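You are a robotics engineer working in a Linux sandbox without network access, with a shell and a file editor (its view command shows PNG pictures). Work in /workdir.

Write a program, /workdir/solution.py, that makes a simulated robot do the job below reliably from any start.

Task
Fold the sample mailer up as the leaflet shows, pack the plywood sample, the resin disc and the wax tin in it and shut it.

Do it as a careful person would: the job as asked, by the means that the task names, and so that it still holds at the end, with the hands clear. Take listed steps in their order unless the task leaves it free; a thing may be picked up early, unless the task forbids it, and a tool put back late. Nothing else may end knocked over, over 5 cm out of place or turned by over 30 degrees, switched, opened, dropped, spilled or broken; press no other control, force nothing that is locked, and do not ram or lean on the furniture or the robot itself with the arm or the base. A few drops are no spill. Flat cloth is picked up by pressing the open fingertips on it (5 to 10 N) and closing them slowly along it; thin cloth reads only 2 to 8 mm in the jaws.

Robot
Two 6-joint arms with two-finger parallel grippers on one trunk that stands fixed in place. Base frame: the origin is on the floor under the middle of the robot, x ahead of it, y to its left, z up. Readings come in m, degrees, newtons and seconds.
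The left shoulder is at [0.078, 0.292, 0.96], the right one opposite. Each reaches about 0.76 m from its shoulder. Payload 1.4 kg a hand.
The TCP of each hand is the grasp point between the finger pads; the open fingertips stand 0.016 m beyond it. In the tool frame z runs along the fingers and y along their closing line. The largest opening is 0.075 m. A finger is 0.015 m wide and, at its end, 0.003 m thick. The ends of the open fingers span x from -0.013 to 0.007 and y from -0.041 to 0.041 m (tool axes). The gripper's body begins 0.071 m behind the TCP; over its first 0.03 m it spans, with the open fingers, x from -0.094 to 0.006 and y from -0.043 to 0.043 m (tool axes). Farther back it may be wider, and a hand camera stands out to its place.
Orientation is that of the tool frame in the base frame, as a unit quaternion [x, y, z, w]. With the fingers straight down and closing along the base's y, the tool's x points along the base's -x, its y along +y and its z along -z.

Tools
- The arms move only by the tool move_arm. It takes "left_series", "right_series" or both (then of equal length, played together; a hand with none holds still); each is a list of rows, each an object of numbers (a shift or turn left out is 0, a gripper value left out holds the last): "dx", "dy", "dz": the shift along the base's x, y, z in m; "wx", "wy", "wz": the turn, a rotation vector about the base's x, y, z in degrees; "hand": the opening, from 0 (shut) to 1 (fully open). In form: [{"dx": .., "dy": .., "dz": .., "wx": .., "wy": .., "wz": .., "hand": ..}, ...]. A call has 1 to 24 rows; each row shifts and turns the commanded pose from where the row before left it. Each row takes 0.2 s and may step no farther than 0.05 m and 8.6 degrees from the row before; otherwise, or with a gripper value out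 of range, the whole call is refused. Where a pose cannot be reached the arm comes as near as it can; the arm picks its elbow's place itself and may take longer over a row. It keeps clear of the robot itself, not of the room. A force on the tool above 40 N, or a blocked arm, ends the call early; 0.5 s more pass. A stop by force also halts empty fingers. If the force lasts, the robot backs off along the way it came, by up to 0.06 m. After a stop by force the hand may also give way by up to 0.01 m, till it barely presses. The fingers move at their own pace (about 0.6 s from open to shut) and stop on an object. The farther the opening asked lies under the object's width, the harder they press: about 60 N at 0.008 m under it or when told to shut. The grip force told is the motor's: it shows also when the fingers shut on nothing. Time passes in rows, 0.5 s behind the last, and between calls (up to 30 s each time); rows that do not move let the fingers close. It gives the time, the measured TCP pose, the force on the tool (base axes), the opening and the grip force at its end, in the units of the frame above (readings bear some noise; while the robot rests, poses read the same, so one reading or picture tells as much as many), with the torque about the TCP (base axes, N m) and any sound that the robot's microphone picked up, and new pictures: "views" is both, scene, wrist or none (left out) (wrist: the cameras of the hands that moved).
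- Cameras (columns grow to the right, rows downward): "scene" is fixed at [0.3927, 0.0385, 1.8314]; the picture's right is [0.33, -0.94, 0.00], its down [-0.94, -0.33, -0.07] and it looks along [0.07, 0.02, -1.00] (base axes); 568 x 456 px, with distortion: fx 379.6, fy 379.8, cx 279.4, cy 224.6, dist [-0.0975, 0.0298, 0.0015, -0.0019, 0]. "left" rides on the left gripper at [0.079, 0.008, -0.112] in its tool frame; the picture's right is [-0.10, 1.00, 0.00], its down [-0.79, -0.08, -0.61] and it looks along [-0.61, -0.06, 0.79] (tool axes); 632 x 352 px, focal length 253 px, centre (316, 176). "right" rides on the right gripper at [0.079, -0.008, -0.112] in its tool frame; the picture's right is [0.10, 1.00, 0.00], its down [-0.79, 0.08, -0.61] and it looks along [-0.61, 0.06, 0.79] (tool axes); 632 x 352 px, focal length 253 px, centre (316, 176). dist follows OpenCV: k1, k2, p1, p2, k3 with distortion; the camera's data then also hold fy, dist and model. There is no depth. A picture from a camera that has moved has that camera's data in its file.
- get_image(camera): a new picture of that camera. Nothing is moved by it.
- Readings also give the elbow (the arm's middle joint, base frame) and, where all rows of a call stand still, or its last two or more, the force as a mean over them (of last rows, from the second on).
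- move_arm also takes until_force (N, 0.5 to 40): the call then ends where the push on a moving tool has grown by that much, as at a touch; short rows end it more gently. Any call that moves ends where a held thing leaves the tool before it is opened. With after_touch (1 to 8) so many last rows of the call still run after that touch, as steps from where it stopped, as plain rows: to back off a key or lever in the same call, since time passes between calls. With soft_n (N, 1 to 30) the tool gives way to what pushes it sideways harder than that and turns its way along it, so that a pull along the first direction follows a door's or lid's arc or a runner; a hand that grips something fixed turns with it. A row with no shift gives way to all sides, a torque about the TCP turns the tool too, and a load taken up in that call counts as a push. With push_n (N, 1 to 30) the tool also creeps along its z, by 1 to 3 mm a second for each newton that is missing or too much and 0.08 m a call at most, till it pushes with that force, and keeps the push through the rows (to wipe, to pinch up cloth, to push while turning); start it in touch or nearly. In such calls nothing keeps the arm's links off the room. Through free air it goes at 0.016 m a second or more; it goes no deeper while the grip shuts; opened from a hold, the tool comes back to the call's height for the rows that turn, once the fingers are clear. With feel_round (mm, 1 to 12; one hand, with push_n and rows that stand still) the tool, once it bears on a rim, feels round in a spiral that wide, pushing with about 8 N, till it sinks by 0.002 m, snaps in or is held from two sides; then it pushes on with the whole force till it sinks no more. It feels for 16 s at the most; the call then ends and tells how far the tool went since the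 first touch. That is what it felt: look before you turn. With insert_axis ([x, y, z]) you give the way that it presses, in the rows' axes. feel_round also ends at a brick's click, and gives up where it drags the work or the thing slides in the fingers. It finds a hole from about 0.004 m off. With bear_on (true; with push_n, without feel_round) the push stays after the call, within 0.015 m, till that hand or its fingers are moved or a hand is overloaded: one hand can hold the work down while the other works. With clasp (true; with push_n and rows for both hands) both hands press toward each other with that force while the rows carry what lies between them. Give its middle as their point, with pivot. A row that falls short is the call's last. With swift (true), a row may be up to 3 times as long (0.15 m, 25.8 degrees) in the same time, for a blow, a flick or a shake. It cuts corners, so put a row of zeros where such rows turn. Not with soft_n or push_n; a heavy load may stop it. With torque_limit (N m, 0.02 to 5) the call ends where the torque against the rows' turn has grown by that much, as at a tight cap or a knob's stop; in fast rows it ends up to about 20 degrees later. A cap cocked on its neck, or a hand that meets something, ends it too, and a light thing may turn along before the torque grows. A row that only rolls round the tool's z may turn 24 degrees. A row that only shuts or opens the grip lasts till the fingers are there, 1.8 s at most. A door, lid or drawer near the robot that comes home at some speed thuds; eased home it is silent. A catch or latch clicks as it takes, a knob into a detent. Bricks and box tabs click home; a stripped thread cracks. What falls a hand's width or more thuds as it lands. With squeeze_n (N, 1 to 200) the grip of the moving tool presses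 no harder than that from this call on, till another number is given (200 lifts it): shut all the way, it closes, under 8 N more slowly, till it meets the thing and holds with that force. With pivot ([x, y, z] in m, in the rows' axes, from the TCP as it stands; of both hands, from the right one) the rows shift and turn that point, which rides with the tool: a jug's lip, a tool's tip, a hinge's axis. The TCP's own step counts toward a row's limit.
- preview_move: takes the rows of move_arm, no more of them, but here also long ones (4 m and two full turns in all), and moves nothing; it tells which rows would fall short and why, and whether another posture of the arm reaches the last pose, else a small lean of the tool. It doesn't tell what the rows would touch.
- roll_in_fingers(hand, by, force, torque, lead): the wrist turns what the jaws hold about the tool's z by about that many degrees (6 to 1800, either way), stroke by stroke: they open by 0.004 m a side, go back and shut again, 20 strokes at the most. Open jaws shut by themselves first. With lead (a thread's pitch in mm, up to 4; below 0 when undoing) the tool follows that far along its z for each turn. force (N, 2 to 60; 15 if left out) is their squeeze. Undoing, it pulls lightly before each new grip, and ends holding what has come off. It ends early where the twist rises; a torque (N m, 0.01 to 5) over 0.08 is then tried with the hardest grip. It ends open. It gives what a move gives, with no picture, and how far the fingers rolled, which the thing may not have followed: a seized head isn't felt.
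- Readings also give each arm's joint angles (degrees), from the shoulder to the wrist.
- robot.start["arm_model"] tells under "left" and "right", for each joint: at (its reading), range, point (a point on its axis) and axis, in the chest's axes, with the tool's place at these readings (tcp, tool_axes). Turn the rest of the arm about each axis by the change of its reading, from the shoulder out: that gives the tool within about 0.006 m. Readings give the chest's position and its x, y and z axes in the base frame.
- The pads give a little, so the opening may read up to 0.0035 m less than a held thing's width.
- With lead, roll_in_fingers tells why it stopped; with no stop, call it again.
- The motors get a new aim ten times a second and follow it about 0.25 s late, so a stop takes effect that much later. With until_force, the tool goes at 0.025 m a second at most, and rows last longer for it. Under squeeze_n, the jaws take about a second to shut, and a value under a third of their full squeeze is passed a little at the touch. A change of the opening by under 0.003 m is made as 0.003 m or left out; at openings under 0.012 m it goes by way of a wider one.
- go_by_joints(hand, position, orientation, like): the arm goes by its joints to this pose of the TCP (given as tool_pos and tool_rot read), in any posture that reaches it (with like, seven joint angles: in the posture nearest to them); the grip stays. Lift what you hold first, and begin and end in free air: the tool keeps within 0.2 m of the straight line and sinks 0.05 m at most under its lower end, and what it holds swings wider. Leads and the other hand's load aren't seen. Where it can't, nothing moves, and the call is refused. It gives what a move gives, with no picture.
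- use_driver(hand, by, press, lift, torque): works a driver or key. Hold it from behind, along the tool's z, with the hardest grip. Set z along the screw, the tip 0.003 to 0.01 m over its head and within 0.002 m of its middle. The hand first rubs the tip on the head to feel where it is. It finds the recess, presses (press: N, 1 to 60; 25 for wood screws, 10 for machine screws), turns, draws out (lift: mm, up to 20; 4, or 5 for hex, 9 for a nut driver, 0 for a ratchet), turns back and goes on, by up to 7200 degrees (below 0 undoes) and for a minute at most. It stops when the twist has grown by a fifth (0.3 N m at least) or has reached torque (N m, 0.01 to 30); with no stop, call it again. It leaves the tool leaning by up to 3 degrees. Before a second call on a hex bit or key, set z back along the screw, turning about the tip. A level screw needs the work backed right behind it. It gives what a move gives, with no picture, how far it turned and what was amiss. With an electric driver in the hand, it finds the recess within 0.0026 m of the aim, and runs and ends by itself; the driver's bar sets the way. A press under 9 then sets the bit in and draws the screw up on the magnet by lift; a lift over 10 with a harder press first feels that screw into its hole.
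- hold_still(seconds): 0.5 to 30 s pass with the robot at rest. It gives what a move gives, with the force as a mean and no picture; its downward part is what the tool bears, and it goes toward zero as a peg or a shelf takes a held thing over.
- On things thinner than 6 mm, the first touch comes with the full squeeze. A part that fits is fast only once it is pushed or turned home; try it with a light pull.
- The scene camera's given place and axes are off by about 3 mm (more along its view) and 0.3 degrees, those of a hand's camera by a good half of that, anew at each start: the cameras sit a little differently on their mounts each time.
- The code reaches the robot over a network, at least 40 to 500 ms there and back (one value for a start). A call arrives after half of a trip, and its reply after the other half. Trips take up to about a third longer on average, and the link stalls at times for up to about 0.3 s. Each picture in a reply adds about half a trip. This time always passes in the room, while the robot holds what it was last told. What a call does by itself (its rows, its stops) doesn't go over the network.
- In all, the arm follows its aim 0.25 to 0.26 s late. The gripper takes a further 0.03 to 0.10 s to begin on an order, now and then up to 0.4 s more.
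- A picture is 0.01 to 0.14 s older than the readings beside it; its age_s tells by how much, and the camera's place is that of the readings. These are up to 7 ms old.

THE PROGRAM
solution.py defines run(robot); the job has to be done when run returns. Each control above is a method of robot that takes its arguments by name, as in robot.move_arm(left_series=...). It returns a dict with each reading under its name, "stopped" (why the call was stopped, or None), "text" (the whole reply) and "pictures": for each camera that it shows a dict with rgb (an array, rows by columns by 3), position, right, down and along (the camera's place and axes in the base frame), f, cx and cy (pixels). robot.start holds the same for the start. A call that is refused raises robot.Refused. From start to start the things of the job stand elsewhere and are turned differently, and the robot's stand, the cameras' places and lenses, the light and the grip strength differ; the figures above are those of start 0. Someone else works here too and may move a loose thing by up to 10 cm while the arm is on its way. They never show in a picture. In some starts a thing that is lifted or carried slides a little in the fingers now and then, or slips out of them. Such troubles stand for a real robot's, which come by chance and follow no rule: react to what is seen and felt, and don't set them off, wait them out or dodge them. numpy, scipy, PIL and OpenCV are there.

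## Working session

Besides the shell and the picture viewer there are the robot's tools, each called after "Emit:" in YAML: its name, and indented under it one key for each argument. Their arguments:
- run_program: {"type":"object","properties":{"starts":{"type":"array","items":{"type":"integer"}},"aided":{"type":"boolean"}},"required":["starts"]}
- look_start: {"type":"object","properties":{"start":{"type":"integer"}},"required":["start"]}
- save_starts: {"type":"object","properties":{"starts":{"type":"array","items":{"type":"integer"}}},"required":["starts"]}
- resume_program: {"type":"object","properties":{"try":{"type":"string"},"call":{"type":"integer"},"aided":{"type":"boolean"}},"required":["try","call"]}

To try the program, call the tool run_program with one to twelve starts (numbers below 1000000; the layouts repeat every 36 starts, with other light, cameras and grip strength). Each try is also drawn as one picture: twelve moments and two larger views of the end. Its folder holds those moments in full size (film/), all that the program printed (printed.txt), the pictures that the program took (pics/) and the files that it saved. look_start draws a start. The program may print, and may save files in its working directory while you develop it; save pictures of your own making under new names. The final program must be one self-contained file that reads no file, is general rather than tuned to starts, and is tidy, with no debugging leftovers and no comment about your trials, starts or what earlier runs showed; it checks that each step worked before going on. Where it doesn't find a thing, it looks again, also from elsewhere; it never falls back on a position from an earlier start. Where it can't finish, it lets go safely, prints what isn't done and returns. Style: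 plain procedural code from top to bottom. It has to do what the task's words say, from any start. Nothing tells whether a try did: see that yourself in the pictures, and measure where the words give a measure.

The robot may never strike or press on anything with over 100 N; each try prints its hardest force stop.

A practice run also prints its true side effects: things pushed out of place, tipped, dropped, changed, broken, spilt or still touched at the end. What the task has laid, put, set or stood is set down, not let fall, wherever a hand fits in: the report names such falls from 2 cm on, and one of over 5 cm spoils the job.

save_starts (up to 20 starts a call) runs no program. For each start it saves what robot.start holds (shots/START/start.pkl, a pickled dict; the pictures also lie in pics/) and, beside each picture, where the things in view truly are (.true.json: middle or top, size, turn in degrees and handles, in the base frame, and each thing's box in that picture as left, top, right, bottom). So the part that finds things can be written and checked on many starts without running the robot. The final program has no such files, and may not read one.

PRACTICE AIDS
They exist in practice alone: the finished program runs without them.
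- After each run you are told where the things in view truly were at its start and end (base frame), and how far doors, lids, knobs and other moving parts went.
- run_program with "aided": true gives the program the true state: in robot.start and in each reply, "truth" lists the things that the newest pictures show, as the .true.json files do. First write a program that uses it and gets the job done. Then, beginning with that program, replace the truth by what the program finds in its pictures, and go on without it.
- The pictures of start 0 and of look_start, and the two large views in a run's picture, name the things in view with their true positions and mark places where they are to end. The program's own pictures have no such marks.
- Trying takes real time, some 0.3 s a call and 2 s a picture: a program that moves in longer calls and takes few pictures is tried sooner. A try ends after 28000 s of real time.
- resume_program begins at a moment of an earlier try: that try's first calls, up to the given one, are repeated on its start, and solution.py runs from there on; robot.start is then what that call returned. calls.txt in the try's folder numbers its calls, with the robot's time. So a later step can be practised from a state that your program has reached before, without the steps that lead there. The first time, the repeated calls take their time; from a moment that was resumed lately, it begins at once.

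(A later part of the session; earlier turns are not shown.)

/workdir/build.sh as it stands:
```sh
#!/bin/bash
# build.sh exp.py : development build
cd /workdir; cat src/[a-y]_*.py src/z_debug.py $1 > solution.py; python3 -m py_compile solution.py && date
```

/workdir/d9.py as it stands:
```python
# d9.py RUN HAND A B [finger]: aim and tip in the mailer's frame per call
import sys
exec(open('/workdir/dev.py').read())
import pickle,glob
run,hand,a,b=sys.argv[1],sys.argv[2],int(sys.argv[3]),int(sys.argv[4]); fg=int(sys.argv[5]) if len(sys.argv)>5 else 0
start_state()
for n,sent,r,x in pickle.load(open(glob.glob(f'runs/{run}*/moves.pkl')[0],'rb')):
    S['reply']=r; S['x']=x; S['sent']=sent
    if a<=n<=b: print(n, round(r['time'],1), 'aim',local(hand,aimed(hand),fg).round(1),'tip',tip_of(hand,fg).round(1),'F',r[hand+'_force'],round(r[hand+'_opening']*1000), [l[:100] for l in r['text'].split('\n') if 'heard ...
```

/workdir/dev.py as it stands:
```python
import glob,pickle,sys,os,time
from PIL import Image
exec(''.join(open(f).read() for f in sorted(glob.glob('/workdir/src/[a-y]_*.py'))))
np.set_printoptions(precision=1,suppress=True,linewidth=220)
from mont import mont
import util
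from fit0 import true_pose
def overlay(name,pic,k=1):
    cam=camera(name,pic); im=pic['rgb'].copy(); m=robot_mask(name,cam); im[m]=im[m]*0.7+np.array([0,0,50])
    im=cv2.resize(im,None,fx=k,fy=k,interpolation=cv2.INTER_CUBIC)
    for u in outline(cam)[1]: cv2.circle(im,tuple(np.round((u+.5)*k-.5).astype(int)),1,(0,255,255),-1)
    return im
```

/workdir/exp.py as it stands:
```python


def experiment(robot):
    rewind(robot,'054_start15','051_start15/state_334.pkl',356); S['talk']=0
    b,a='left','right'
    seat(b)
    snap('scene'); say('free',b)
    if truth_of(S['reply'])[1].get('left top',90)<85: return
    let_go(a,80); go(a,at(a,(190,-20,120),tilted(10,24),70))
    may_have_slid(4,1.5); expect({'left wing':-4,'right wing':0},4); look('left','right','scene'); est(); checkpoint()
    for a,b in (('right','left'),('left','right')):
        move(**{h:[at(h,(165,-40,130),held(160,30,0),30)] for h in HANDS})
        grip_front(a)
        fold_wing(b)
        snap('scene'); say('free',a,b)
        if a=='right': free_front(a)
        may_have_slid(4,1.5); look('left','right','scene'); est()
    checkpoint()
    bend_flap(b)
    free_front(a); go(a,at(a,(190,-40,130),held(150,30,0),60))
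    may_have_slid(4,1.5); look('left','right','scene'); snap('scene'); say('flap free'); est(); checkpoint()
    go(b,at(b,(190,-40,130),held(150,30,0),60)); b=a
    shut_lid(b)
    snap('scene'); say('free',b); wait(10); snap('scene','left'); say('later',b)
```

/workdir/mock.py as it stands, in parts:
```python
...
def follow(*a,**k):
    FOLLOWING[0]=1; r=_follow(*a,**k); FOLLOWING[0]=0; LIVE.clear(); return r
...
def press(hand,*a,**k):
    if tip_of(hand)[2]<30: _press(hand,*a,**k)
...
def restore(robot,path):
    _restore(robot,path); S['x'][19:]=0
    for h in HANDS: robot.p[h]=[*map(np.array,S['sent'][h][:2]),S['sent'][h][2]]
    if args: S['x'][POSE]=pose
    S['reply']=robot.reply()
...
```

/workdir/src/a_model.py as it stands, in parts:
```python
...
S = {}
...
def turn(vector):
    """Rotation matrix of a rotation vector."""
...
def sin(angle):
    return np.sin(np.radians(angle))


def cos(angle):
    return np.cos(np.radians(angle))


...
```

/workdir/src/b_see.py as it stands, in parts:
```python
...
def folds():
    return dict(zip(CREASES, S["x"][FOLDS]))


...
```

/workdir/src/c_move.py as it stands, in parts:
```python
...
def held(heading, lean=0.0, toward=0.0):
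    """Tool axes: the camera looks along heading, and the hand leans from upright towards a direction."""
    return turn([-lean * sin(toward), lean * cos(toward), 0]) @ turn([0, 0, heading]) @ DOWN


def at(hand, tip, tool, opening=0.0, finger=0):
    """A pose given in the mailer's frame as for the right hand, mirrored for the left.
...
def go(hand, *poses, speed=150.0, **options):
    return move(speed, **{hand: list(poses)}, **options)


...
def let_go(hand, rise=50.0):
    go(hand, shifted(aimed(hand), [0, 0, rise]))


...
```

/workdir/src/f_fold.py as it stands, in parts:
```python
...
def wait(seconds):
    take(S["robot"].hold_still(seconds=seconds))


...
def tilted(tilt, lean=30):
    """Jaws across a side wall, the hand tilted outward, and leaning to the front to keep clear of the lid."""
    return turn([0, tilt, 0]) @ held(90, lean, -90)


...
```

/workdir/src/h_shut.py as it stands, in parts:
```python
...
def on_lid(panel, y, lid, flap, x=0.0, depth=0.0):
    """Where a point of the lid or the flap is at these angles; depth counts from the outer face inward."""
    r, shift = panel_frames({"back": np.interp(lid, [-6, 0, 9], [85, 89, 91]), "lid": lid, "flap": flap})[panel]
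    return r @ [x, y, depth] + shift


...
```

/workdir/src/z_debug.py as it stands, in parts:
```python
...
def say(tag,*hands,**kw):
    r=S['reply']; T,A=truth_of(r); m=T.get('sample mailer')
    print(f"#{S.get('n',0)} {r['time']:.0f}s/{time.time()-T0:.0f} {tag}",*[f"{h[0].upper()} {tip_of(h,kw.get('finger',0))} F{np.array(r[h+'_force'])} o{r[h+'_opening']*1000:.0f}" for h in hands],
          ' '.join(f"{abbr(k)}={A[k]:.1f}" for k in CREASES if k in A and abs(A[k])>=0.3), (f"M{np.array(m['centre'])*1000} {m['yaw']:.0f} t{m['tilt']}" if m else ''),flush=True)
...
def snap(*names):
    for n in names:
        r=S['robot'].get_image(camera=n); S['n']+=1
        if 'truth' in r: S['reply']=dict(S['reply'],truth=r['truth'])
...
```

```bash
cd /workdir && grep -n "flap\|lid=" runs/053_start15/printed.txt | cut -c1-330 | tail -40; sed -n '/^def shut_lid/,/^# ====/p' runs/053_start15/solution.py; cat chk.py; cat k7.py
```

```text
15:#366 441s/80 free L [173.  -10.5 110.7] F[-4.   0.  -0.1] o0 front=88.5 back=88.2 lid=-1.3 LW=-3.8 LO=89.8 LT=69.6 RFE=89.4 RBE=89.4 RO=89.5 RT=94.8 RI=84.5 M[413.  90. 741.] -94 t0
18:#381 457s/108 front gripped R [ 49.7 -46.7  33.8] F[-0.3  1.1 22.7] o2 front=88.6 back=88.3 lid=-1.1 LW=-3.8 LT=70.0 RFE=89.4 RBE=89.4 RO=89.5 RT=94.8 RI=84.5 M[409.  90. 742.] -95 t0
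19:#382 460s/114 behind L [116.6  81.7 111.4] F[ 7.7  2.  -0.6] o0 front=88.6 back=88.3 lid=-1.1 LBE=89.4 LW=-3.8 LT=70.0 RFE=89.4 RBE=89.4 RO=89.5 RT=94.8 RI=84.5 M[410.  90. 742.] -95 t0
20:#392 474s/146 pinched L [ 60.4  45.9 110.7] F[1.1 0.4 0.1] o10 front=88.6 lid=-0.4 flap=1.3 LBE=89.4 LW=167.6 LT=70.4 RFE=89.4 RBE=89.4 RO=89.5 RT=94.9 RI=84.4 M[410.  90. 742.] -95 t0
21:#395 477s/156 free R [ 49.3 -46.3  33.8] F[-1.9 -2.3 20.8] o2 L [163.6   1.1 130.3] F[ 5.   1.8 -0.1] o54 front=88.6 back=88.6 lid=-0.7 LW=96.7 LT=70.4 RFE=89.4 RBE=89.4 RO=89.5 RT=94.9 RI=84.4 M[410.  90. 742.] -95 t0
23:#409 491s/185 front gripped L [ 50.3 -49.1  34.8] F[-2.   1.9 24.2] o2 front=89.5 back=88.6 lid=-0.5 LFE=89.4 LBE=89.4 LW=96.7 LO=89.6 LT=70.4 LI=105.6 RT=94.9 M[408.  90. 742.] -94 t0
25:#420 506s/229 pinched R [ 57.8  44.4 108.5] F[-1.7 -0.2  0.2] o10 front=89.9 lid=1.7 flap=0.4 LFE=89.4 LBE=89.4 LW=96.7 LO=89.5 LT=71.4 LI=103.0 RW=168.7 RT=94.9 M[408.  90. 742.] -95 t0
26:#423 510s/237 free L [ 49.9 -48.4  34.7] F[-2.1  3.  25.6] o2 R [163.8  -1.6 127.6] F[ 4.4  1.1 -1.1] o54 front=89.9 back=89.7 lid=0.3 LFE=89.4 LBE=89.4 LW=96.7 LO=89.4 LT=71.8 LI=102.2 RW=97.5 RT=94.9 M[408.  90. 742.] -95 t0
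29:#428 514s/249 flap gripped R [ 57.7  54.5 170.6] F[ 0.3 -0.4  1.4] o2 front=89.9 back=89.8 lid=0.8 flap=-2.7 LW=96.7 LO=89.4 LT=72.3 LI=101.1 RBE=89.4 RW=97.5 RT=94.9 M[408.  90. 742.] -95 t0
30:#430 515s/253 miss [ 5.9 -0.6  3. ] lead [0. 0. 0.] R [ 57.8  45.8 169.5] F[3.5 2.2 2. ] o2 front=89.8 back=89.8 lid=3.3 flap=9.6 LW=96.7 LO=89.3 LT=72.5 LI=100.7 RBE=89.4 RW=97.5 RT=94.9 M[408.  89. 741.] -95 t0
31:#432 516s/258 miss [1.1 1.  1.7] lead [ 4.7 -0.5  2.4] R [ 59.1  53.6 166.6] F[0.8 2.3 3.3] o2 front=89.8 back=86.5 lid=0.9 flap=30.4 LW=96.7 LO=89.3 LT=72.8 LI=100.2 RBE=89.3 RW=97.5 RT=94.9 M[408.  89. 741.] -95 t0
32:#434 518s/262 miss [-2.9  0.9  1.2] lead [5.6 0.3 3.7] R [ 58.7  60.2 161.3] F[-5.8 -2.2  4.6] o2 front=89.8 back=84.7 lid=-3.7 flap=52.5 LW=96.7 LO=89.3 LT=73.0 LI=99.8 RBE=89.3 RW=97.5 RT=94.9 M[408.  89. 741.] -95 t0
33:#436 520s/266 miss [-1.4  0.4 -0.4] lead [3.2 1.  4.7] R [ 58.4  60.6 155.4] F[-2.3  1.   4. ] o2 front=89.8 back=84.6 lid=-6.3 flap=72.5 LW=96.7 LO=89.3 LT=73.2 LI=99.4 RBE=89.3 RW=97.5 RT=94.9 M[408.  89. 741.] -94 t0
34:#438 523s/273 flap bent R [ 57.6  59.8 155.9] F[-1.7 -1.2  1.2] o2 front=89.8 back=84.6 lid=-6.1 flap=72.4 LW=96.7 LO=89.2 LT=73.8 LI=98.3 RBE=89.3 RW=97.5 RT=94.9 M[408.  89. 741.] -94 t0
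35:#449 532s/290 flap free flap=38.8 LFE=89.3 LW=96.7 LO=89.2 LT=74.7 LI=96.7 RW=97.5 RO=89.5 RT=94.9 RI=84.4 M[408.  90. 742.] -95 t0
36:   est  [407.4  93.  -93.9] front=89~0 back=89~0 flap=38~1 LFE=90~1 LBE=90~1 LW=98~2 LO=89~0 LT=89~3 LI=90~3 RFE=90~1 RBE=90~1 RW=96~3 RO=88~0 RT=89~3 RI=90~3
38:#452 537s/294 miss [-0.   1.   1.8] lead [0. 0. 0.] R [ 16.   54.7 176.4] F[7.9 4.8 3.5] o44 back=89.4 lid=3.1 flap=41.1 LFE=89.3 LW=96.6 LO=89.2 LT=74.8 LI=96.5 RBE=89.4 RW=97.5 RT=94.9 M[408.  90. 742.] -95 t0
39:#454 538s/297 miss [-1.9 -0.7 -2.8] lead [-0.   0.8  1.5] R [ 14.   37.6 167.6] F[ 0.4 -2.2  2.5] o44 back=91.3 lid=9.4 flap=45.9 LFE=88.7 LW=96.6 LO=82.1 LT=67.6 LI=57.0 RBE=89.4 RW=97.5 RT=94.9 M[408.  90. 742.] -95 t1
40:#456 540s/299 miss [-3.6 -2.1 -4.8] lead [-1.6  0.2 -0.8] R [ 12.3  25.6 153.1] F[5.9 1.1 6.6] o44 front=90.0 back=91.4 lid=17.1 flap=68.8 LW=97.1 LO=53.4 LT=54.5 LI=65.5 RW=97.5 RT=94.9 RI=84.4 M[408.  90. 741.] -95 t0
41:#458 541s/302 miss [ 2.2 -4.6 -2.7] lead [-4.4 -1.5 -4.6] R [ 10.1   9.2 131.6] F[-0.6 -0.5  7.2] o41 front=90.0 back=91.3 lid=16.2 flap=105.1 LW=97.0 LT=53.6 LI=66.7 RW=97.5 RO=89.5 RT=94.9 RI=84.4 M[409.  90. 741.] -95 t0
42:#460 542s/305 miss [-11.   -5.3  -4.9] lead [-2.6 -5.2 -6.8] R [  8.3  12.5 119.2] F[3.5 1.5 8.3] o32 front=90.0 back=91.3 lid=16.4 flap=130.4 LW=96.8 LT=53.6 RBE=89.4 RW=96.3 RO=89.5 RT=94.9 RI=84.4 M[408.  91. 741.] -95 t0
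43:#462 544s/309 miss [-7.5 -3.6 -9.9] lead [-11.4  -9.4  -7. ] R [ 10.1  -1.3 114. ] F[3.9 3.  5.3] o31 front=90.0 back=91.4 lid=17.3 flap=140.2 LW=96.8 LT=50.0 RBE=89.4 RW=96.3 RO=89.5 RT=94.9 RI=84.4 M[396.  90. 743.] -97 t2
44:#464 546s/313 in R [  5.8 -12.   92.8] F[-2.2 -3.3  6.4] o38 front=90.0 back=91.3 lid=6.0 flap=138.7 LW=96.7 LT=57.9 RBE=89.4 RW=96.2 RO=89.6 RT=94.9 RI=84.4 M[372.  95. 741.] -94 t0
45:#466 547s/317 down R [  5.1 -10.9  90.3] F[-1.9 -6.5 25.6] o38 front=90.0 back=91.3 lid=3.9 flap=138.9 LW=96.7 LT=57.9 RBE=89.4 RW=96.2 RO=89.5 RT=94.9 RI=84.4 M[372.  95. 742.] -94 t1
46:#468 551s/325 pressed R [  4.8 -10.9  90.4] F[-1.1 -5.3 25.5] o38 front=90.0 back=91.2 lid=4.0 flap=138.9 LW=96.7 LT=58.0 RBE=89.4 RW=96.2 RO=89.5 RT=94.9 RI=84.4 M[372.  95. 742.] -94 t1
47:#470 553s/329 free R [ 17.6 -30.9 126.1] F[ 0.  -0.1 -3.2] o38 front=90.0 back=91.0 lid=1.9 flap=139.3 LW=96.7 LT=58.0 RBE=89.4 RW=96.2 RO=89.5 RT=94.9 RI=84.4 M[339.  81. 772.] -95 t6
48:#473 564s/351 later R [ 17.3 -30.6 126.9] F[ 0.5  0.2 -1.1] o38 front=90.0 back=90.5 lid=1.9 flap=139.3 LW=96.7 LT=58.0 RFE=89.4 RW=96.2 RO=89.5 RT=94.9 RI=84.4 M[339.  81. 773.] -95 t5
def shut_lid(hand):
    """Pinches the flap's crease between the fingertips, leads the flap in behind the front wall and presses."""
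    def pinch(lid, flap, reach, opening, gap=0.0):
        tip = on_lid("flap", 194.3 + reach, lid, flap, 15, -gap - 2)
        return at(hand, tip, turn([max(0, lid + flap / 2 - 90), 0, 0]) @ held(180, 38, 0), opening, 1)

    def push(lid, lean, opening):
        return at(hand, on_lid("lid", 168, lid, 90, 15, -3), turn([lean, 0, 0]) @ held(180, 38, 0), opening, -1)

    lid, flap = folds()["lid"], folds()["flap"]
    go(hand, at(hand, (110, 45, 210), held(170, 42, 0), 44), pinch(lid, flap, 34, 44, 15))
    follow(hand, [pinch(*values) for values in ((lid, flap, 34, 44), (5, 65, 34, 44), (12, 85, 33, 44), (22, 105, 31, 42),
                                                (34, 118, 28, 34), (46, 120, 27, 31), (57, 120, 26, 30), (66, 115, 26, 31))])
    go(hand, push(68, 15, 38), push(74, -5, 40))
    snap('scene'); say('in', hand)
    go(hand, push(82, -10, 40), push(88, -10, 40), speed=60)
    snap('scene'); say('down', hand)
    press(hand, 15, 4)
    wait(3)
    snap('scene'); say('pressed', hand)
    let_go(hand, 60)
# ==== development only
# offline clearance checks
exec(open('/workdir/dev.py').read())
from scipy.spatial import cKDTree, ConvexHull
def hull_pts(P,step=5):
    out=[]
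    for tri in ConvexHull(P,qhull_options='QJ').simplices:
        a,b,c=P[tri]; n=int(max(np.linalg.norm(a-b),np.linalg.norm(a-c),np.linalg.norm(b-c))/step)+1
        for i in range(n+1):
            for j in range(n+1-i): out.append(a+(b-a)*i/n+(c-a)*j/n)
    out=np.array(out); return out[np.unique(np.round(out/3),axis=0,return_index=True)[1]]
_HP={}
def hand_pts(op):
    op=round(op/3)*3
    if op not in _HP:
        H=hand_hulls(op); _HP[op]=(hull_pts(H[0],7),np.vstack([hull_pts(h,4) for h in H[1:]]))
    return _HP[op]
def line(a,b,r,n=10): return np.c_[np.linspace(a,b,n),np.full(n,r)]
def arm_spheres(hand,pose):
    p,t,op=pose; q=inverse(hand,p,t); _,_,J,AX=forward(hand,q); body,fing=hand_pts(op); s=SIDE[hand]
    L=lambda v:p+t@np.array(v,float)
    return {'finger':np.c_[p+fing@t.T,np.zeros(len(fing))],'body':np.c_[p+body@t.T,np.zeros(len(body))],
      'motor':line(L([-44,0,-125]),J[4],38),'cam':line(L([0,0,-130]),L([85,8*s,-120]),16),'yawmotor':line(J[4]+AX[4]*s*35,J[4]+AX[4]*s*64,33,4),'wrist':line(J[4],J[3],42),'fore':line(J[2],J[3],42,20),'upper':line(J[1],J[2],45,20)}
def gap(A,B):
    if A[0,3]==0 and B[0,3]==0: return cKDTree(A[:,:3]).query(B[:,:3])[0].min()
    return cKDTree(A[:,:3]).query(B[:,:3])[0].min()-A[0,3]-B[0,3]
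def hands_gap(pl,pr):
    A,B=arm_spheres('left',pl),arm_spheres('right',pr)
    return min((gap(a,b),ka,kb) for ka,a in A.items() for kb,b in B.items())
def chest_gap(hand,pose):
    A=arm_spheres(hand,pose); best=[]
    for k,a in A.items():
        if k in('upper',): continue
        d=np.maximum(0,np.maximum(np.array([-130,-400,860])-a[:,:3],a[:,:3]-[125,400,920])); best.append(((np.linalg.norm(d,axis=1)-a[:,3]).min(),k))
    return min(best)
def table_gap(hand,pose):
    return min(((a[:,2]-a[:,3]).min()-TABLE,k) for k,a in arm_spheres(hand,pose).items() if k!='finger')
def panel_gaps(hand,pose,angles,limit=10):
    r,o=mailer_frame(); F=panel_frames(angles); out={}
    A=arm_spheres(hand,pose)
    for n,(a,b) in F.items():
        poly=PANELS[n][3][:,:2]; e=np.roll(poly,-1,0)-poly; nn=np.c_[e[:,1],-e[:,0]]/np.linalg.norm(e,axis=1)[:,None]
        if n=='front': poly=poly[[0,-3,-2,-1]]; e=np.roll(poly,-1,0)-poly; nn=np.c_[e[:,1],-e[:,0]]/np.linalg.norm(e,axis=1)[:,None]
        for k,P in A.items():
            l=((P[:,:3]-o)@r-b)@a
            d2=((l[:,None,:2]-poly)*nn).sum(2).max(1); dz=abs(l[:,2]-CARD/2)-CARD/2
            d=np.where((d2<0)&(dz<0),np.maximum(d2,dz),np.hypot(np.maximum(d2,0),np.maximum(dz,0)))-P[:,3]
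            if d.min()<limit: out[n+'/'+k]=round(float(d.min()))
    return out
def place(x,y,yaw):
    start_state(); S['x'][POSE]=x,y,yaw
def report(tag,angles=None,**poses):
    txt=tag+': '
    for h,p in poses.items():
        q=inverse(h,p[0],p[1]); m=np.minimum(q-RANGE[:,0],RANGE[:,1]-q); c=chest_gap(h,p); t=table_gap(h,p)
        txt+=f"{h[0].upper()} m{m.min():.0f}(j{m.argmin()+1})"+(f" chest{c[0]:.0f}{c[1]}" if c[0]<60 else '')+(f" table{t[0]:.0f}{t[1]}" if t[0]<30 else '')+' '
        if angles is not None: txt+=str(panel_gaps(h,p,angles))+' '
    if len(poses)==2:
        g=hands_gap(poses['left'],poses['right']); txt+=f"hands {g[0]:.0f} {g[1]}-{g[2]}"
    print(txt)

def tipm(hand,pose,finger=0):
    r,o=mailer_frame(); s=-SIDE[hand]
    return r.T@(pose[0]+pose[1]@(TIP+[0,s*finger*pose[2]/2,0])-o)*[s,1,1]
def mir(A): return {k.replace('right','LL').replace('left','right').replace('LL','left'):v for k,v in A.items()}
exec(open('/workdir/opt.py').read())
start_state()
BOX={'front':88,'back':88,**{h+' '+n:90 for h in HANDS for n in('front ear','back ear','outer','top','inner')},'left wing':96,'right wing':96}
def wrench(lid,flap,lean,x=58,a=24,op=3):
    A=dict(BOX,lid=lid,flap=flap); r,s=panel_frames(A)['flap']
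    return at('right',r@[x,194.3+a,1.3]+s,turn([lid+flap-2,0,0])@held(180,lean,0),op),A
for P in ((325,0,-90),(410,0,-90),(410,80,-90),(440,0,-90)):
    S['x'][POSE]=P
    hold=at('left',(48,-47.5,38),held(180,14,0))
    for lean in (30,45,60):
        for lid,flap in ((0,0),(-20,75),(-20,90),(-20,110)):
            p,A=wrench(lid,flap,lean); report(f'{P} lean{lean} {lid} {flap}',None,right=p,left=hold)
```

```bash
cd /workdir && python3 - <<'E'
import re
s=open('src/h_shut.py').read()
s=s[:s.index('def shut_lid')]+'''def hold_side(hand):
    """Presses on a side wall's top, from outside, clear of the lid."""
    tool = tilted(32, 12)
    go(hand, at(hand, (170, -20, 120), tool), at(hand, (108, 0, 84), tool), at(hand, (97, 0, 65), tool))
    press(hand, 22, 4)
    say('side held', hand)


def shut_lid(hand):
    """Pinches the flap's crease between the fingertips, leads the flap in behind the front wall and presses."""
    def tool(pitch):
        return turn([pitch, 0, 0]) @ held(180, 10, 0)

    def pinch(lid, flap, pitch, opening, gap=0.0):
        return at(hand, on_lid("flap", 194.3 + 35, lid, flap, 22, -gap), tool(pitch), opening, 1)

    def push(lid, pitch, opening):
        return at(hand, on_lid("lid", 160, lid, 90, 22), tool(pitch), opening, -1)

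    lid, flap = folds()["lid"], folds()["flap"]
    go(hand, at(hand, (110, 40, 200), held(170, 30, -25), 52), pinch(lid, flap, 0, 52, 14))
    follow(hand, [pinch(*values) for values in (
        (lid, flap, 0, 52), (4, 62, -2, 52), (8, 82, -5, 52), (10, 100, -8, 48), (11, 114, -10, 42), (13, 126, -12, 33),
        (24, 126, -2, 33), (35, 126, 9, 33), (45, 126, 18, 33), (54, 126, 26, 33), (62, 124, 30, 34))], speed=80)
    go(hand, push(68, 15, 44), push(74, 0, 50), speed=80)
    snap('scene'); say('in', hand)
    go(hand, push(82, 0, 50), push(88, 0, 50), speed=60)
    snap('scene'); say('down', hand)
    press(hand, 15, 4)
    wait(3)
    snap('scene'); say('pressed', hand)
    let_go(hand, 50)
'''
open('src/h_shut.py','w').write(s)
open('exp.py','w').write('''

def experiment(robot):
    restore(robot,'/workdir/runs/056_start15/state_452.pkl'); S['talk']=1
    b,a='right','left'
    hold_side(a)
    shut_lid(b)
    snap('scene'); say('free',b); let_go(a); wait(10); snap('scene','left','right'); say('later',b)
''')
E
./build.sh exp.py; python3 mock.py; python3 mock.py 410 0 -90;  python3 mock.py 370 0 -90; python3 mock.py 325 0 -90
```

```text
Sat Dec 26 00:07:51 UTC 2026
  WARN ['experiment:1029', 'shut_lid:946'] {'r j4': -4}
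  WARN ['shut_lid:947', 'follow:631'] {'r j4': -3}
  WARN ['shut_lid:947', 'follow:631'] {'r j4': -3}
  WARN ['shut_lid:947', 'follow:631'] {'r j4': -3}
  WARN ['shut_lid:947', 'follow:631'] {'r j4': -4}
  WARN ['shut_lid:947', 'follow:631'] {'r j4': -4}
  WARN ['shut_lid:947', 'follow:631'] {'r j4': -5}
  WARN ['shut_lid:947', 'follow:631'] {'r j4': 0, 'r j3': -2}
  WARN ['shut_lid:947', 'follow:631'] {'r j3': -2}
mock ok, sim time 35
  WARN ['experiment:1029', 'shut_lid:946'] {'r j4': -8}
  WARN ['shut_lid:947', 'follow:631'] {'r j4': -7}
  WARN ['shut_lid:947', 'follow:631'] {'r j4': 1}
  WARN ['shut_lid:947', 'follow:631'] {'r j4': 6}
  WARN ['shut_lid:947', 'follow:631'] {'r j4': 6}
  WARN ['shut_lid:947', 'follow:631'] {'r j4': 4}
  WARN ['shut_lid:947', 'follow:631'] {'r j4': 2}
mock ok, sim time 38
  WARN ['experiment:1029', 'shut_lid:946'] {'r j4': 6}
mock ok, sim time 38
mock ok, sim time 38
```

```bash
cd /workdir && python3 - <<'E'
s=open('src/h_shut.py').read()
s=s[:s.index('def shut_lid')]+'''def shut_lid(hand):
    """Pinches the flap's crease between the fingertips, leads the flap in behind the front wall and presses."""
    def tool(pitch):
        return turn([pitch, 0, 0]) @ held(180, 10, 0)

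    def pinch(lid, flap, pitch, slack, gap=0.0):
        opening = min(52, 35 * sin(flap) / cos(lid - pitch) + 2 + slack) if flap > 90 else 52
        return at(hand, on_lid("flap", 194.3 + 35, lid, flap, 22, -gap), tool(pitch), opening, 1)

    def push(lid, pitch, opening):
        return at(hand, on_lid("lid", 166, lid, 90, 22), tool(pitch), opening, -1)

    lid, flap = folds()["lid"], folds()["flap"]
    go(hand, at(hand, (110, 40, 200), held(170, 35, -45), 52), pinch(lid, flap, 14, 0, 14))
    follow(hand, [pinch(*values) for values in (
        (lid, flap, 12, 0), (4, 62, 10, 0), (8, 82, 8, 0), (10, 100, 6, 12), (11, 114, 5, 7), (13, 126, 5, 0),
        (24, 126, 12, 0), (35, 126, 19, 0), (45, 126, 25, 0), (54, 126, 30, 0), (62, 124, 33, 0))], speed=80)
    go(hand, push(68, 15, 44), push(74, 0, 50), speed=80)
    snap('scene'); say('in', hand)
    go(hand, push(82, 0, 50), push(88, 0, 50), speed=60)
    snap('scene'); say('down', hand)
    press(hand, 15, 4)
    wait(3)
    snap('scene'); say('pressed', hand)
    let_go(hand, 50)
'''
open('src/h_shut.py','w').write(s)
open('exp.py','w').write('''

def experiment(robot):
    restore(robot,'/workdir/runs/056_start15/state_452.pkl'); S['talk']=1
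    a,b='right','left'
    hold_side(a)
    shut_lid(b)
    snap('scene'); say('free',b); let_go(a); wait(10); snap('scene','left','right'); say('later',b)
''')
E
./build.sh exp.py; python3 mock.py -p; python3 mock.py 410 0 -90;  python3 mock.py 370 0 -90; python3 mock.py 325 0 -90
```

```text
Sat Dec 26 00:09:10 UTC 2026
  WARN ['experiment:1029', 'hold_side:929'] {'r right top/finger': 2}
  WARN ['shut_lid:948', 'follow:631'] {'l flap/finger': -1}
  WARN ['shut_lid:948', 'follow:631'] {'l flap/finger': -1}
  WARN ['shut_lid:948', 'follow:631'] {'l flap/finger': 2}
  WARN ['shut_lid:948', 'follow:631'] {'l lid/finger': 2, 'l flap/finger': -1}
  WARN ['shut_lid:948', 'follow:631'] {'l flap/finger': -1}
  WARN ['shut_lid:948', 'follow:631'] {'l flap/finger': -1}
  WARN ['shut_lid:948', 'follow:631'] {'l flap/finger': -1}
mock ok, sim time 39
mock ok, sim time 39
mock ok, sim time 39
mock ok, sim time 39
```

Emit:
resume_program:
  try: "056_start15"
  call: 452
  aided: true

```text
start 15: the program crashed; ended at 554 s after 13 calls; force stops 0; side effects: sample box right side is still touched; sample box right roll is still touched; picture: runs/057_start15/film.png
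truly, at the start (base frame, m): sample mailer middle [0.393, 0.075, 0.741], turned -89.0 degrees; plywood sample middle [0.452, -0.227, 0.749], turned -45.0 degrees; sample mailer inside top [0.397, 0.075, 0.743], turned -89.0 degrees; resin disc middle [0.531, -0.104, 0.748], turned 92.0 degrees; wax tin middle [0.273, 0.337, 0.749], turned 83.0 degrees; sample mailer right front ear middle [0.32, -0.041, 0.741], turned to -0.0 degrees (shut 90.0, open 0.0); sample mailer left front ear middle [0.318, 0.189, 0.741], turned to -0.0 degrees (shut 90.0, open 0.0); sample mailer left outer wall middle [0.392, 0.202, 0.741], turned to -0.0 degrees (shut 90.0, open 0.0); sample mailer right outer wall middle [0.394, -0.053, 0.741], turned to -0.0 degrees (shut 90.0, open 0.0); sample mailer right wall top middle [0.395, -0.085, 0.741], turned to -0.0 degrees (shut 90.0, open 0.0); sample mailer left wall top middle [0.392, 0.235, 0.741], turned to -0.0 degrees (shut 90.0, open 0.0); sample mailer right inner wall middle [0.395, -0.116, 0.741], turned to -0.0 degrees (shut 90.0, open 0.0); sample mailer front wall middle [0.318, 0.074, 0.741], turned to 0.0 degrees (shut 90.0, open 0.0); sample mailer left inner wall middle [0.391, 0.266, 0.741], turned to -0.0 degrees (shut 90.0, open 0.0); sample mailer left back ear middle [0.466, 0.191, 0.741], turned to 0.0 degrees (shut 90.0, open 0.0); sample mailer back wall middle [0.469, 0.076, 0.741], turned to -0.0 degrees (shut 90.0, open 0.0)
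truly, at the end (base frame, m): sample mailer middle [0.416, 0.106, 0.741], turned -95.0 degrees; plywood sample middle [0.452, -0.227, 0.749], turned -45.0 degrees; sample mailer inside top [0.42, 0.106, 0.743], turned -95.0 degrees; resin disc middle [0.531, -0.104, 0.748], turned 92.0 degrees; wax tin middle [0.273, 0.337, 0.749], turned 83.0 degrees; sample mailer right wall top middle [0.408, 0.012, 0.799], turned to 94.0 degrees (shut 90.0, open 0.0); sample mailer right outer wall middle [0.408, 0.008, 0.771], turned to 90.5 degrees (shut 90.0, open 0.0); sample mailer right lid wing middle [0.436, 0.02, 0.845], turned to 97.8 degrees (shut 90.0, open 0.0); sample mailer front wall middle [0.369, 0.11, 0.77], turned to 90.2 degrees (shut 90.0, open 0.0); sample mailer lid middle [0.464, 0.102, 0.844], turned to -0.8 degrees (shut 90.0, open 0.0); sample mailer back wall middle [0.462, 0.102, 0.771], turned to 89.4 degrees (shut 90.0, open 0.0); sample mailer left lid wing middle [0.45, 0.188, 0.845], turned to 96.9 degrees (shut 90.0, open 0.0); sample mailer left wall top middle [0.423, 0.201, 0.799], turned to 94.8 degrees (shut 90.0, open 0.0); sample mailer left front ear middle [0.397, 0.203, 0.769], turned to 89.4 degrees (shut 90.0, open 0.0); sample mailer left outer wall middle [0.424, 0.204, 0.771], turned to 89.5 degrees (shut 90.0, open 0.0); sample mailer tuck flap middle [0.448, 0.103, 0.908], turned to 43.0 degrees (shut 90.0, open 0.0)
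truly, parts that move: sample mailer right front ear turns from 90 (shut) to 0 (open) degrees: -0 at the start, -0 to 91.2 on the way, 91.2 at the end; sample mailer left front ear turns from 90 (shut) to 0 (open) degrees: -0 at the start, -0 to 89.8 on the way, 89.4 at the end; sample mailer left outer wall turns from 90 (shut) to 0 (open) degrees: -0 at the start, -0 to 90.4 on the way, 89.5 at the end; sample mailer right outer wall turns from 90 (shut) to 0 (open) degrees: -0 at the start, -0 to 90.5 on the way, 90.5 at the end; sample mailer right wall top turns from 90 (shut) to 0 (open) degrees: -0 at the start, -0 to 94.9 on the way, 94 at the end; sample mailer left wall top turns from 90 (shut) to 0 (open) degrees: -0 at the start, -0 to 94.8 on the way, 94.8 at the end; sample mailer right inner wall turns from 90 (shut) to 0 (open) degrees: -0 at the start, -0 to -0 on the way, -0 at the end; sample mailer front wall turns from 90 (shut) to 0 (open) degrees: 0 at the start, 0 to 91 on the way, 90.2 at the end
Traceback (most recent call last):
  File "solution.py", line 1007, in run
    try: experiment(robot)
         ~~~~~~~~~~^^^^^^^
  File "solution.py", line 1029, in experiment
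    hold_side(a)
    ~~~~~~~~~^^^
  File "solution.py", line 930, in hold_side
    press(hand, 22, 4)
    ~~~~~^^^^^^^^^^^^^
  File "solution.py", line 520, in press
    raise Trouble(f"the {hand} hand finds nothing firm to press on")
<run_path>.Trouble: the right hand finds nothing firm to press on
```

```bash
cd /workdir && python3 d9.py 057 right 452 470; cat runs/057_start15/printed.txt | head
```

```text
453 543.4 aim [97.  0. 65.] tip [99.1 -0.6 63.3] F [-4.8, -2.0, 1.3] 0 []
454 544.3 aim [97.   0.  61.5] tip [98.3 -0.3 62.1] F [2.5, 0.4, 2.3] 0 []
455 545.2 aim [97.  0. 58.] tip [97.3 -1.  61.6] F [0.5, -0.8, 5.4] 0 []
456 546.1 aim [97.   0.  54.5] tip [94.8  0.  60.5] F [0.0, -2.0, 9.6] 0 []
457 547.0 aim [97.   0.  51.4] tip [93.9 -0.1 60.1] F [-0.9, -4.5, 11.2] 0 []
458 547.8 aim [97.   0.  48.7] tip [90.4  1.4 59.7] F [-2.1, -3.4, 12.0] 0 []
459 548.7 aim [97.   0.  46.2] tip [90.2  1.4 59.3] F [-1.3, -7.4, 15.9] 0 []
460 549.6 aim [97.   0.  44.7] tip [87.7  2.1 59.4] F [-0.6, -5.1, 15.6] 0 []
461 550.5 aim [97.   0.  43.1] tip [87.7  2.  59. ] F [-2.4, -7.3, 17.6] 0 []
462 551.4 aim [97.  0. 42.] tip [87.6  1.9 59. ] F [-3.8, -7.5, 18.3] 0 []
463 552.3 aim [97.  0. 41.] tip [83.7  3.6 58.8] F [-4.0, -6.5, 17.4] 0 []
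464 553.2 aim [97.   0.  39.8] tip [83.6  3.5 59. ] F [-0.9, -6.8, 16.4] 0 []
465 554.1 aim [97.   0.  38.4] tip [82.6  3.9 58.8] F [-3.4, -6.9, 17.8] 0 []
Traceback (most recent call last):
  File "solution.py", line 1007, in run
    try: experiment(robot)
         ~~~~~~~~~~^^^^^^^
  File "solution.py", line 1029, in experiment
    hold_side(a)
```

```bash
cd /workdir && cat > exp.py <<'E'


def experiment(robot):
    restore(robot,'/workdir/runs/056_start15/state_452.pkl'); S['talk']=1
    a,b='right','left'
    go(a,at(a,(190,-40,130),held(150,30,0),60))
    shut_lid(b)
    snap('scene'); say('free',b); wait(10); snap('scene','left','right'); say('later',b)
E
./build.sh exp.py; python3 mock.py
```

```text
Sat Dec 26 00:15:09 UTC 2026
mock ok, sim time 36
```

Emit:
resume_program:
  try: "056_start15"
  call: 452
  aided: true

```text
start 15: the program ran to its end; ended at 585 s after 41 calls; force stops 0; side effects: none; picture: runs/058_start15/film.png
truly, at the start (base frame, m): sample mailer middle [0.393, 0.075, 0.741], turned -89.0 degrees; plywood sample middle [0.452, -0.227, 0.749], turned -45.0 degrees; sample mailer inside top [0.397, 0.075, 0.743], turned -89.0 degrees; resin disc middle [0.531, -0.104, 0.748], turned 92.0 degrees; wax tin middle [0.273, 0.337, 0.749], turned 83.0 degrees; sample mailer right front ear middle [0.32, -0.041, 0.741], turned to -0.0 degrees (shut 90.0, open 0.0); sample mailer left front ear middle [0.318, 0.189, 0.741], turned to -0.0 degrees (shut 90.0, open 0.0); sample mailer left outer wall middle [0.392, 0.202, 0.741], turned to -0.0 degrees (shut 90.0, open 0.0); sample mailer right outer wall middle [0.394, -0.053, 0.741], turned to -0.0 degrees (shut 90.0, open 0.0); sample mailer right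 wall top middle [0.395, -0.085, 0.741], turned to -0.0 degrees (shut 90.0, open 0.0); sample mailer left wall top middle [0.392, 0.235, 0.741], turned to -0.0 degrees (shut 90.0, open 0.0); sample mailer right inner wall middle [0.395, -0.116, 0.741], turned to -0.0 degrees (shut 90.0, open 0.0); sample mailer front wall middle [0.318, 0.074, 0.741], turned to 0.0 degrees (shut 90.0, open 0.0); sample mailer left inner wall middle [0.391, 0.266, 0.741], turned to -0.0 degrees (shut 90.0, open 0.0); sample mailer left back ear middle [0.466, 0.191, 0.741], turned to 0.0 degrees (shut 90.0, open 0.0); sample mailer back wall middle [0.469, 0.076, 0.741], turned to -0.0 degrees (shut 90.0, open 0.0)
truly, at the end (base frame, m): sample mailer middle [0.41, 0.091, 0.742], turned -96.0 degrees; plywood sample middle [0.452, -0.227, 0.749], turned -45.0 degrees; resin disc middle [0.531, -0.104, 0.748], turned 92.0 degrees; wax tin middle [0.273, 0.337, 0.749], turned 83.0 degrees; sample mailer lid middle [0.41, 0.091, 0.798], turned to 91.2 degrees (shut 90.0, open 0.0); sample mailer front wall middle [0.363, 0.096, 0.77], turned to 89.1 degrees (shut 90.0, open 0.0); sample mailer tuck flap middle [0.366, 0.095, 0.77], turned to 88.4 degrees (shut 90.0, open 0.0); sample mailer left wall top middle [0.419, 0.186, 0.799], turned to 94.8 degrees (shut 90.0, open 0.0); sample mailer left lid wing middle [0.42, 0.175, 0.777], turned to 96.6 degrees (shut 90.0, open 0.0); sample mailer left inner wall middle [0.419, 0.182, 0.771], turned to 84.4 degrees (shut 90.0, open 0.0); sample mailer back wall middle [0.456, 0.087, 0.771], turned to 91.3 degrees (shut 90.0, open 0.0); sample mailer right wall top middle [0.401, -0.004, 0.799], turned to 94.9 degrees (shut 90.0, open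 0.0); sample mailer right lid wing middle [0.403, 0.007, 0.777], turned to 96.7 degrees (shut 90.0, open 0.0); sample mailer right inner wall middle [0.401, 0.0, 0.771], turned to 84.4 degrees (shut 90.0, open 0.0); sample mailer right outer wall middle [0.4, -0.007, 0.771], turned to 89.5 degrees (shut 90.0, open 0.0); leaflet middle [0.795, 0.108, 0.873], turned -79.0 degrees
truly, parts that move: sample mailer right front ear turns from 90 (shut) to 0 (open) degrees: -0 at the start, -0 to -0 on the way, -0 at the end; sample mailer left front ear turns from 90 (shut) to 0 (open) degrees: -0 at the start, -0 to 89.4 on the way, 89.4 at the end; sample mailer left outer wall turns from 90 (shut) to 0 (open) degrees: -0 at the start, -0 to 89.6 on the way, 89.5 at the end; sample mailer right outer wall turns from 90 (shut) to 0 (open) degrees: -0 at the start, -0 to 89.6 on the way, 89.5 at the end; sample mailer right wall top turns from 90 (shut) to 0 (open) degrees: -0 at the start, -0 to 94.9 on the way, 94.9 at the end; sample mailer left wall top turns from 90 (shut) to 0 (open) degrees: -0 at the start, -0 to 94.8 on the way, 94.8 at the end; sample mailer right inner wall turns from 90 (shut) to 0 (open) degrees: -0 at the start, -0 to 84.4 on the way, 84.4 at the end; sample mailer front wall turns from 90 (shut) to 0 (open) degrees: 0 at the start, 0 to 90.2 on the way, 89.1 at the end
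 F[-2.4  1.6  6.9] o42 front=90.2 back=91.3 lid=20.7 flap=109.0 LFE=89.4 LW=97.0 LO=89.6 LT=94.8 LI=84.5 RW=97.8 RO=89.6 RT=94.9 M[410.  91. 741.] -95 t0
#466 553s/31 miss [ 3.8 -1.5  0.6] lead [ 2.4 -3.8 -3.1] L [ 23.5  11.3 121.1] F[-1.2  0.4  6.2] o31 front=90.2 back=91.3 lid=18.7 flap=123.7 LFE=89.4 LW=96.7 LO=89.5 LT=94.8 LI=84.5 RW=96.7 RO=89.5 RT=94.9 M[410.  91. 741.] -95 t0
#468 554s/35 miss [-5.1  1.7 -0.6] lead [ 5.5 -5.  -2.7] L [ 20.9   9.9 114.5] F[ 2.1 -1.6  5.6] o31 front=90.2 back=91.3 lid=20.7 flap=133.3 LFE=89.4 LW=96.7 LO=89.6 LT=94.8 LI=84.4 RW=96.7 RT=94.9 RI=84.4 M[410.  91. 741.] -95 t0
#470 555s/39 miss [-8.5  2.8 -2.3] lead [ 1.3 -3.7 -3.1] L [ 20.    4.7 106.6] F[ 2.4 -1.8  6.5] o31 front=90.2 back=91.3 lid=27.3 flap=137.1 LFE=89.4 LW=96.7 LO=89.6 LT=94.8 LI=84.4 RW=96.7 RT=94.9 RI=84.4 M[410.  91. 741.] -95 t0
#472 556s/43 miss [-6.5  3.  -3.5] lead [-5.4 -1.5 -4.9] L [19.6 -3.3 97.8] F[ 2.1 -0.2  6.2] o31 front=90.2 back=91.3 lid=37.9 flap=136.8 LFE=89.4 LW=96.7 LO=89.6 LT=94.8 LI=84.4 RW=96.7 RT=94.9 RI=84.4 M[410.  91. 741.] -95 t0
#474 558s/48 miss [-2.5  2.2 -3.5] lead [-10.6   0.9  -7. ] L [ 20. -11.  88.] F[ 1.7 -1.5  3.8] o32 front=90.2 back=91.3 lid=49.4 flap=133.5 LFE=89.4 LW=96.7 LO=89.6 LT=94.8 LI=84.4 RW=96.7 RT=94.9 RI=84.4 M[410.  91. 741.] -95 t0
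#476 560s/52 miss [ 0.5  0.5 -3.2] lead [-12.7   2.7  -7. ] L [ 21.4 -16.7  78.3] F[-0.7  0.4  6.8] o34 front=90.2 back=91.3 lid=60.5 flap=128.5 LFE=89.4 LW=96.6 LO=89.6 LT=94.8 LI=84.4 RW=96.7 RT=94.9 RI=84.4 M[410.  91. 741.] -95 t0
#478 562s/57 in L [ 22.1 -26.8  79.3] F[-2.4  2.3  4.6] o50 front=89.8 back=91.3 lid=68.0 flap=105.2 LFE=89.4 LW=96.6 LO=89.6 LT=94.8 LI=84.4 RW=96.7 RT=94.9 RI=84.4 M[410.  91. 741.] -96 t0
#480 563s/61 down L [ 21.  -30.2  65.8] F[ 0.8 -0.3  3.7] o50 front=89.4 back=91.3 lid=84.3 flap=94.9 LFE=89.4 LW=96.6 LO=89.5 LT=94.8 LI=84.4 RW=96.7 RT=94.9 RI=84.4 M[410.  91. 741.] -96 t0
#487 572s/79 pressed L [ 21.7 -29.8  58.5] F[-1.7  0.6 13.5] o50 front=89.1 back=91.4 lid=91.5 flap=88.1 LFE=89.4 LW=96.6 LO=89.5 LT=94.8 LI=84.4 RW=96.7 RT=94.9 RI=84.4 M[410.  91. 741.] -96 t0
#489 573s/82 free L [ 24.  -40.  101.2] F[ 0.9  0.6 -1.1] o50 front=89.1 back=91.3 lid=91.2 flap=88.4 LFE=89.4 LW=96.6 LO=89.5 LT=94.8 LI=84.4 RW=96.7 RT=94.9 RI=84.4 M[410.  91. 742.] -96 t0
#493 584s/96 later L [ 23.7 -39.6 101.5] F[ 0.5 -0.5 -1. ] o50 front=89.1 back=91.3 lid=91.2 flap=88.4 LW=96.6 LT=94.8 LI=84.4 RW=96.7 RO=89.5 RT=94.9 RI=84.4 M[410.  91. 742.] -96 t0
```

```bash
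cd /workdir && cat runs/058_start15/printed.txt | cut -c1-150
```

```text
#456 545s/10 miss [-2.9 -0.4 -2.3] lead [0. 0. 0.] L [ 22.7  55.8 183.9] F[ 5.4 -2.3  0.7] o52 back=89.3 flap=43.8 LW=97.0 LO=89.5 LT=94.8 LI=84.5 RBE
#458 546s/14 miss [-2.7  0.2  0. ] lead [-2.3 -0.4 -1.9] L [ 22.   37.5 168.9] F[ 5.4 -1.7  4.1] o52 back=90.6 lid=6.7 flap=60.6 LW=97.0 LO=89.5 LT=94
#460 548s/18 miss [ 1.5 -0.8 -1. ] lead [-4.5 -0.2 -1.8] L [ 22.7  21.4 153.5] F[-1.   0.9  4.4] o52 front=90.2 back=91.3 lid=14.4 flap=75.2 LFE=89.4 
#462 549s/22 miss [ 2.8 -1.7 -0.5] lead [-3.3 -0.9 -2.6] L [ 23.6  16.4 139.1] F[-2.6  1.6  5.7] o49 front=90.2 back=91.3 lid=18.1 flap=94.9 LFE=89.4 
#464 551s/26 miss [ 4.3 -2.  -0.2] lead [-1.1 -2.2 -2.9] L [ 23.8  13.6 129.6] F[-2.4  1.6  6.9] o42 front=90.2 back=91.3 lid=20.7 flap=109.0 LFE=89.4
#466 553s/31 miss [ 3.8 -1.5  0.6] lead [ 2.4 -3.8 -3.1] L [ 23.5  11.3 121.1] F[-1.2  0.4  6.2] o31 front=90.2 back=91.3 lid=18.7 flap=123.7 LFE=89.4
#468 554s/35 miss [-5.1  1.7 -0.6] lead [ 5.5 -5.  -2.7] L [ 20.9   9.9 114.5] F[ 2.1 -1.6  5.6] o31 front=90.2 back=91.3 lid=20.7 flap=133.3 LFE=89.4
#470 555s/39 miss [-8.5  2.8 -2.3] lead [ 1.3 -3.7 -3.1] L [ 20.    4.7 106.6] F[ 2.4 -1.8  6.5] o31 front=90.2 back=91.3 lid=27.3 flap=137.1 LFE=89.4
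#472 556s/43 miss [-6.5  3.  -3.5] lead [-5.4 -1.5 -4.9] L [19.6 -3.3 97.8] F[ 2.1 -0.2  6.2] o31 front=90.2 back=91.3 lid=37.9 flap=136.8 LFE=89.4 LW
#474 558s/48 miss [-2.5  2.2 -3.5] lead [-10.6   0.9  -7. ] L [ 20. -11.  88.] F[ 1.7 -1.5  3.8] o32 front=90.2 back=91.3 lid=49.4 flap=133.5 LFE=89.4
#476 560s/52 miss [ 0.5  0.5 -3.2] lead [-12.7   2.7  -7. ] L [ 21.4 -16.7  78.3] F[-0.7  0.4  6.8] o34 front=90.2 back=91.3 lid=60.5 flap=128.5 LFE=8
#478 562s/57 in L [ 22.1 -26.8  79.3] F[-2.4  2.3  4.6] o50 front=89.8 back=91.3 lid=68.0 flap=105.2 LFE=89.4 LW=96.6 LO=89.6 LT=94.8 LI=84.4 RW=96.7 
#480 563s/61 down L [ 21.  -30.2  65.8] F[ 0.8 -0.3  3.7] o50 front=89.4 back=91.3 lid=84.3 flap=94.9 LFE=89.4 LW=96.6 LO=89.5 LT=94.8 LI=84.4 RW=96.7
#487 572s/79 pressed L [ 21.7 -29.8  58.5] F[-1.7  0.6 13.5] o50 front=89.1 back=91.4 lid=91.5 flap=88.1 LFE=89.4 LW=96.6 LO=89.5 LT=94.8 LI=84.4 RW=9
#489 573s/82 free L [ 24.  -40.  101.2] F[ 0.9  0.6 -1.1] o50 front=89.1 back=91.3 lid=91.2 flap=88.4 LFE=89.4 LW=96.6 LO=89.5 LT=94.8 LI=84.4 RW=96.7
#493 584s/96 later L [ 23.7 -39.6 101.5] F[ 0.5 -0.5 -1. ] o50 front=89.1 back=91.3 lid=91.2 flap=88.4 LW=96.6 LT=94.8 LI=84.4 RW=96.7 RO=89.5 RT=94.9
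```

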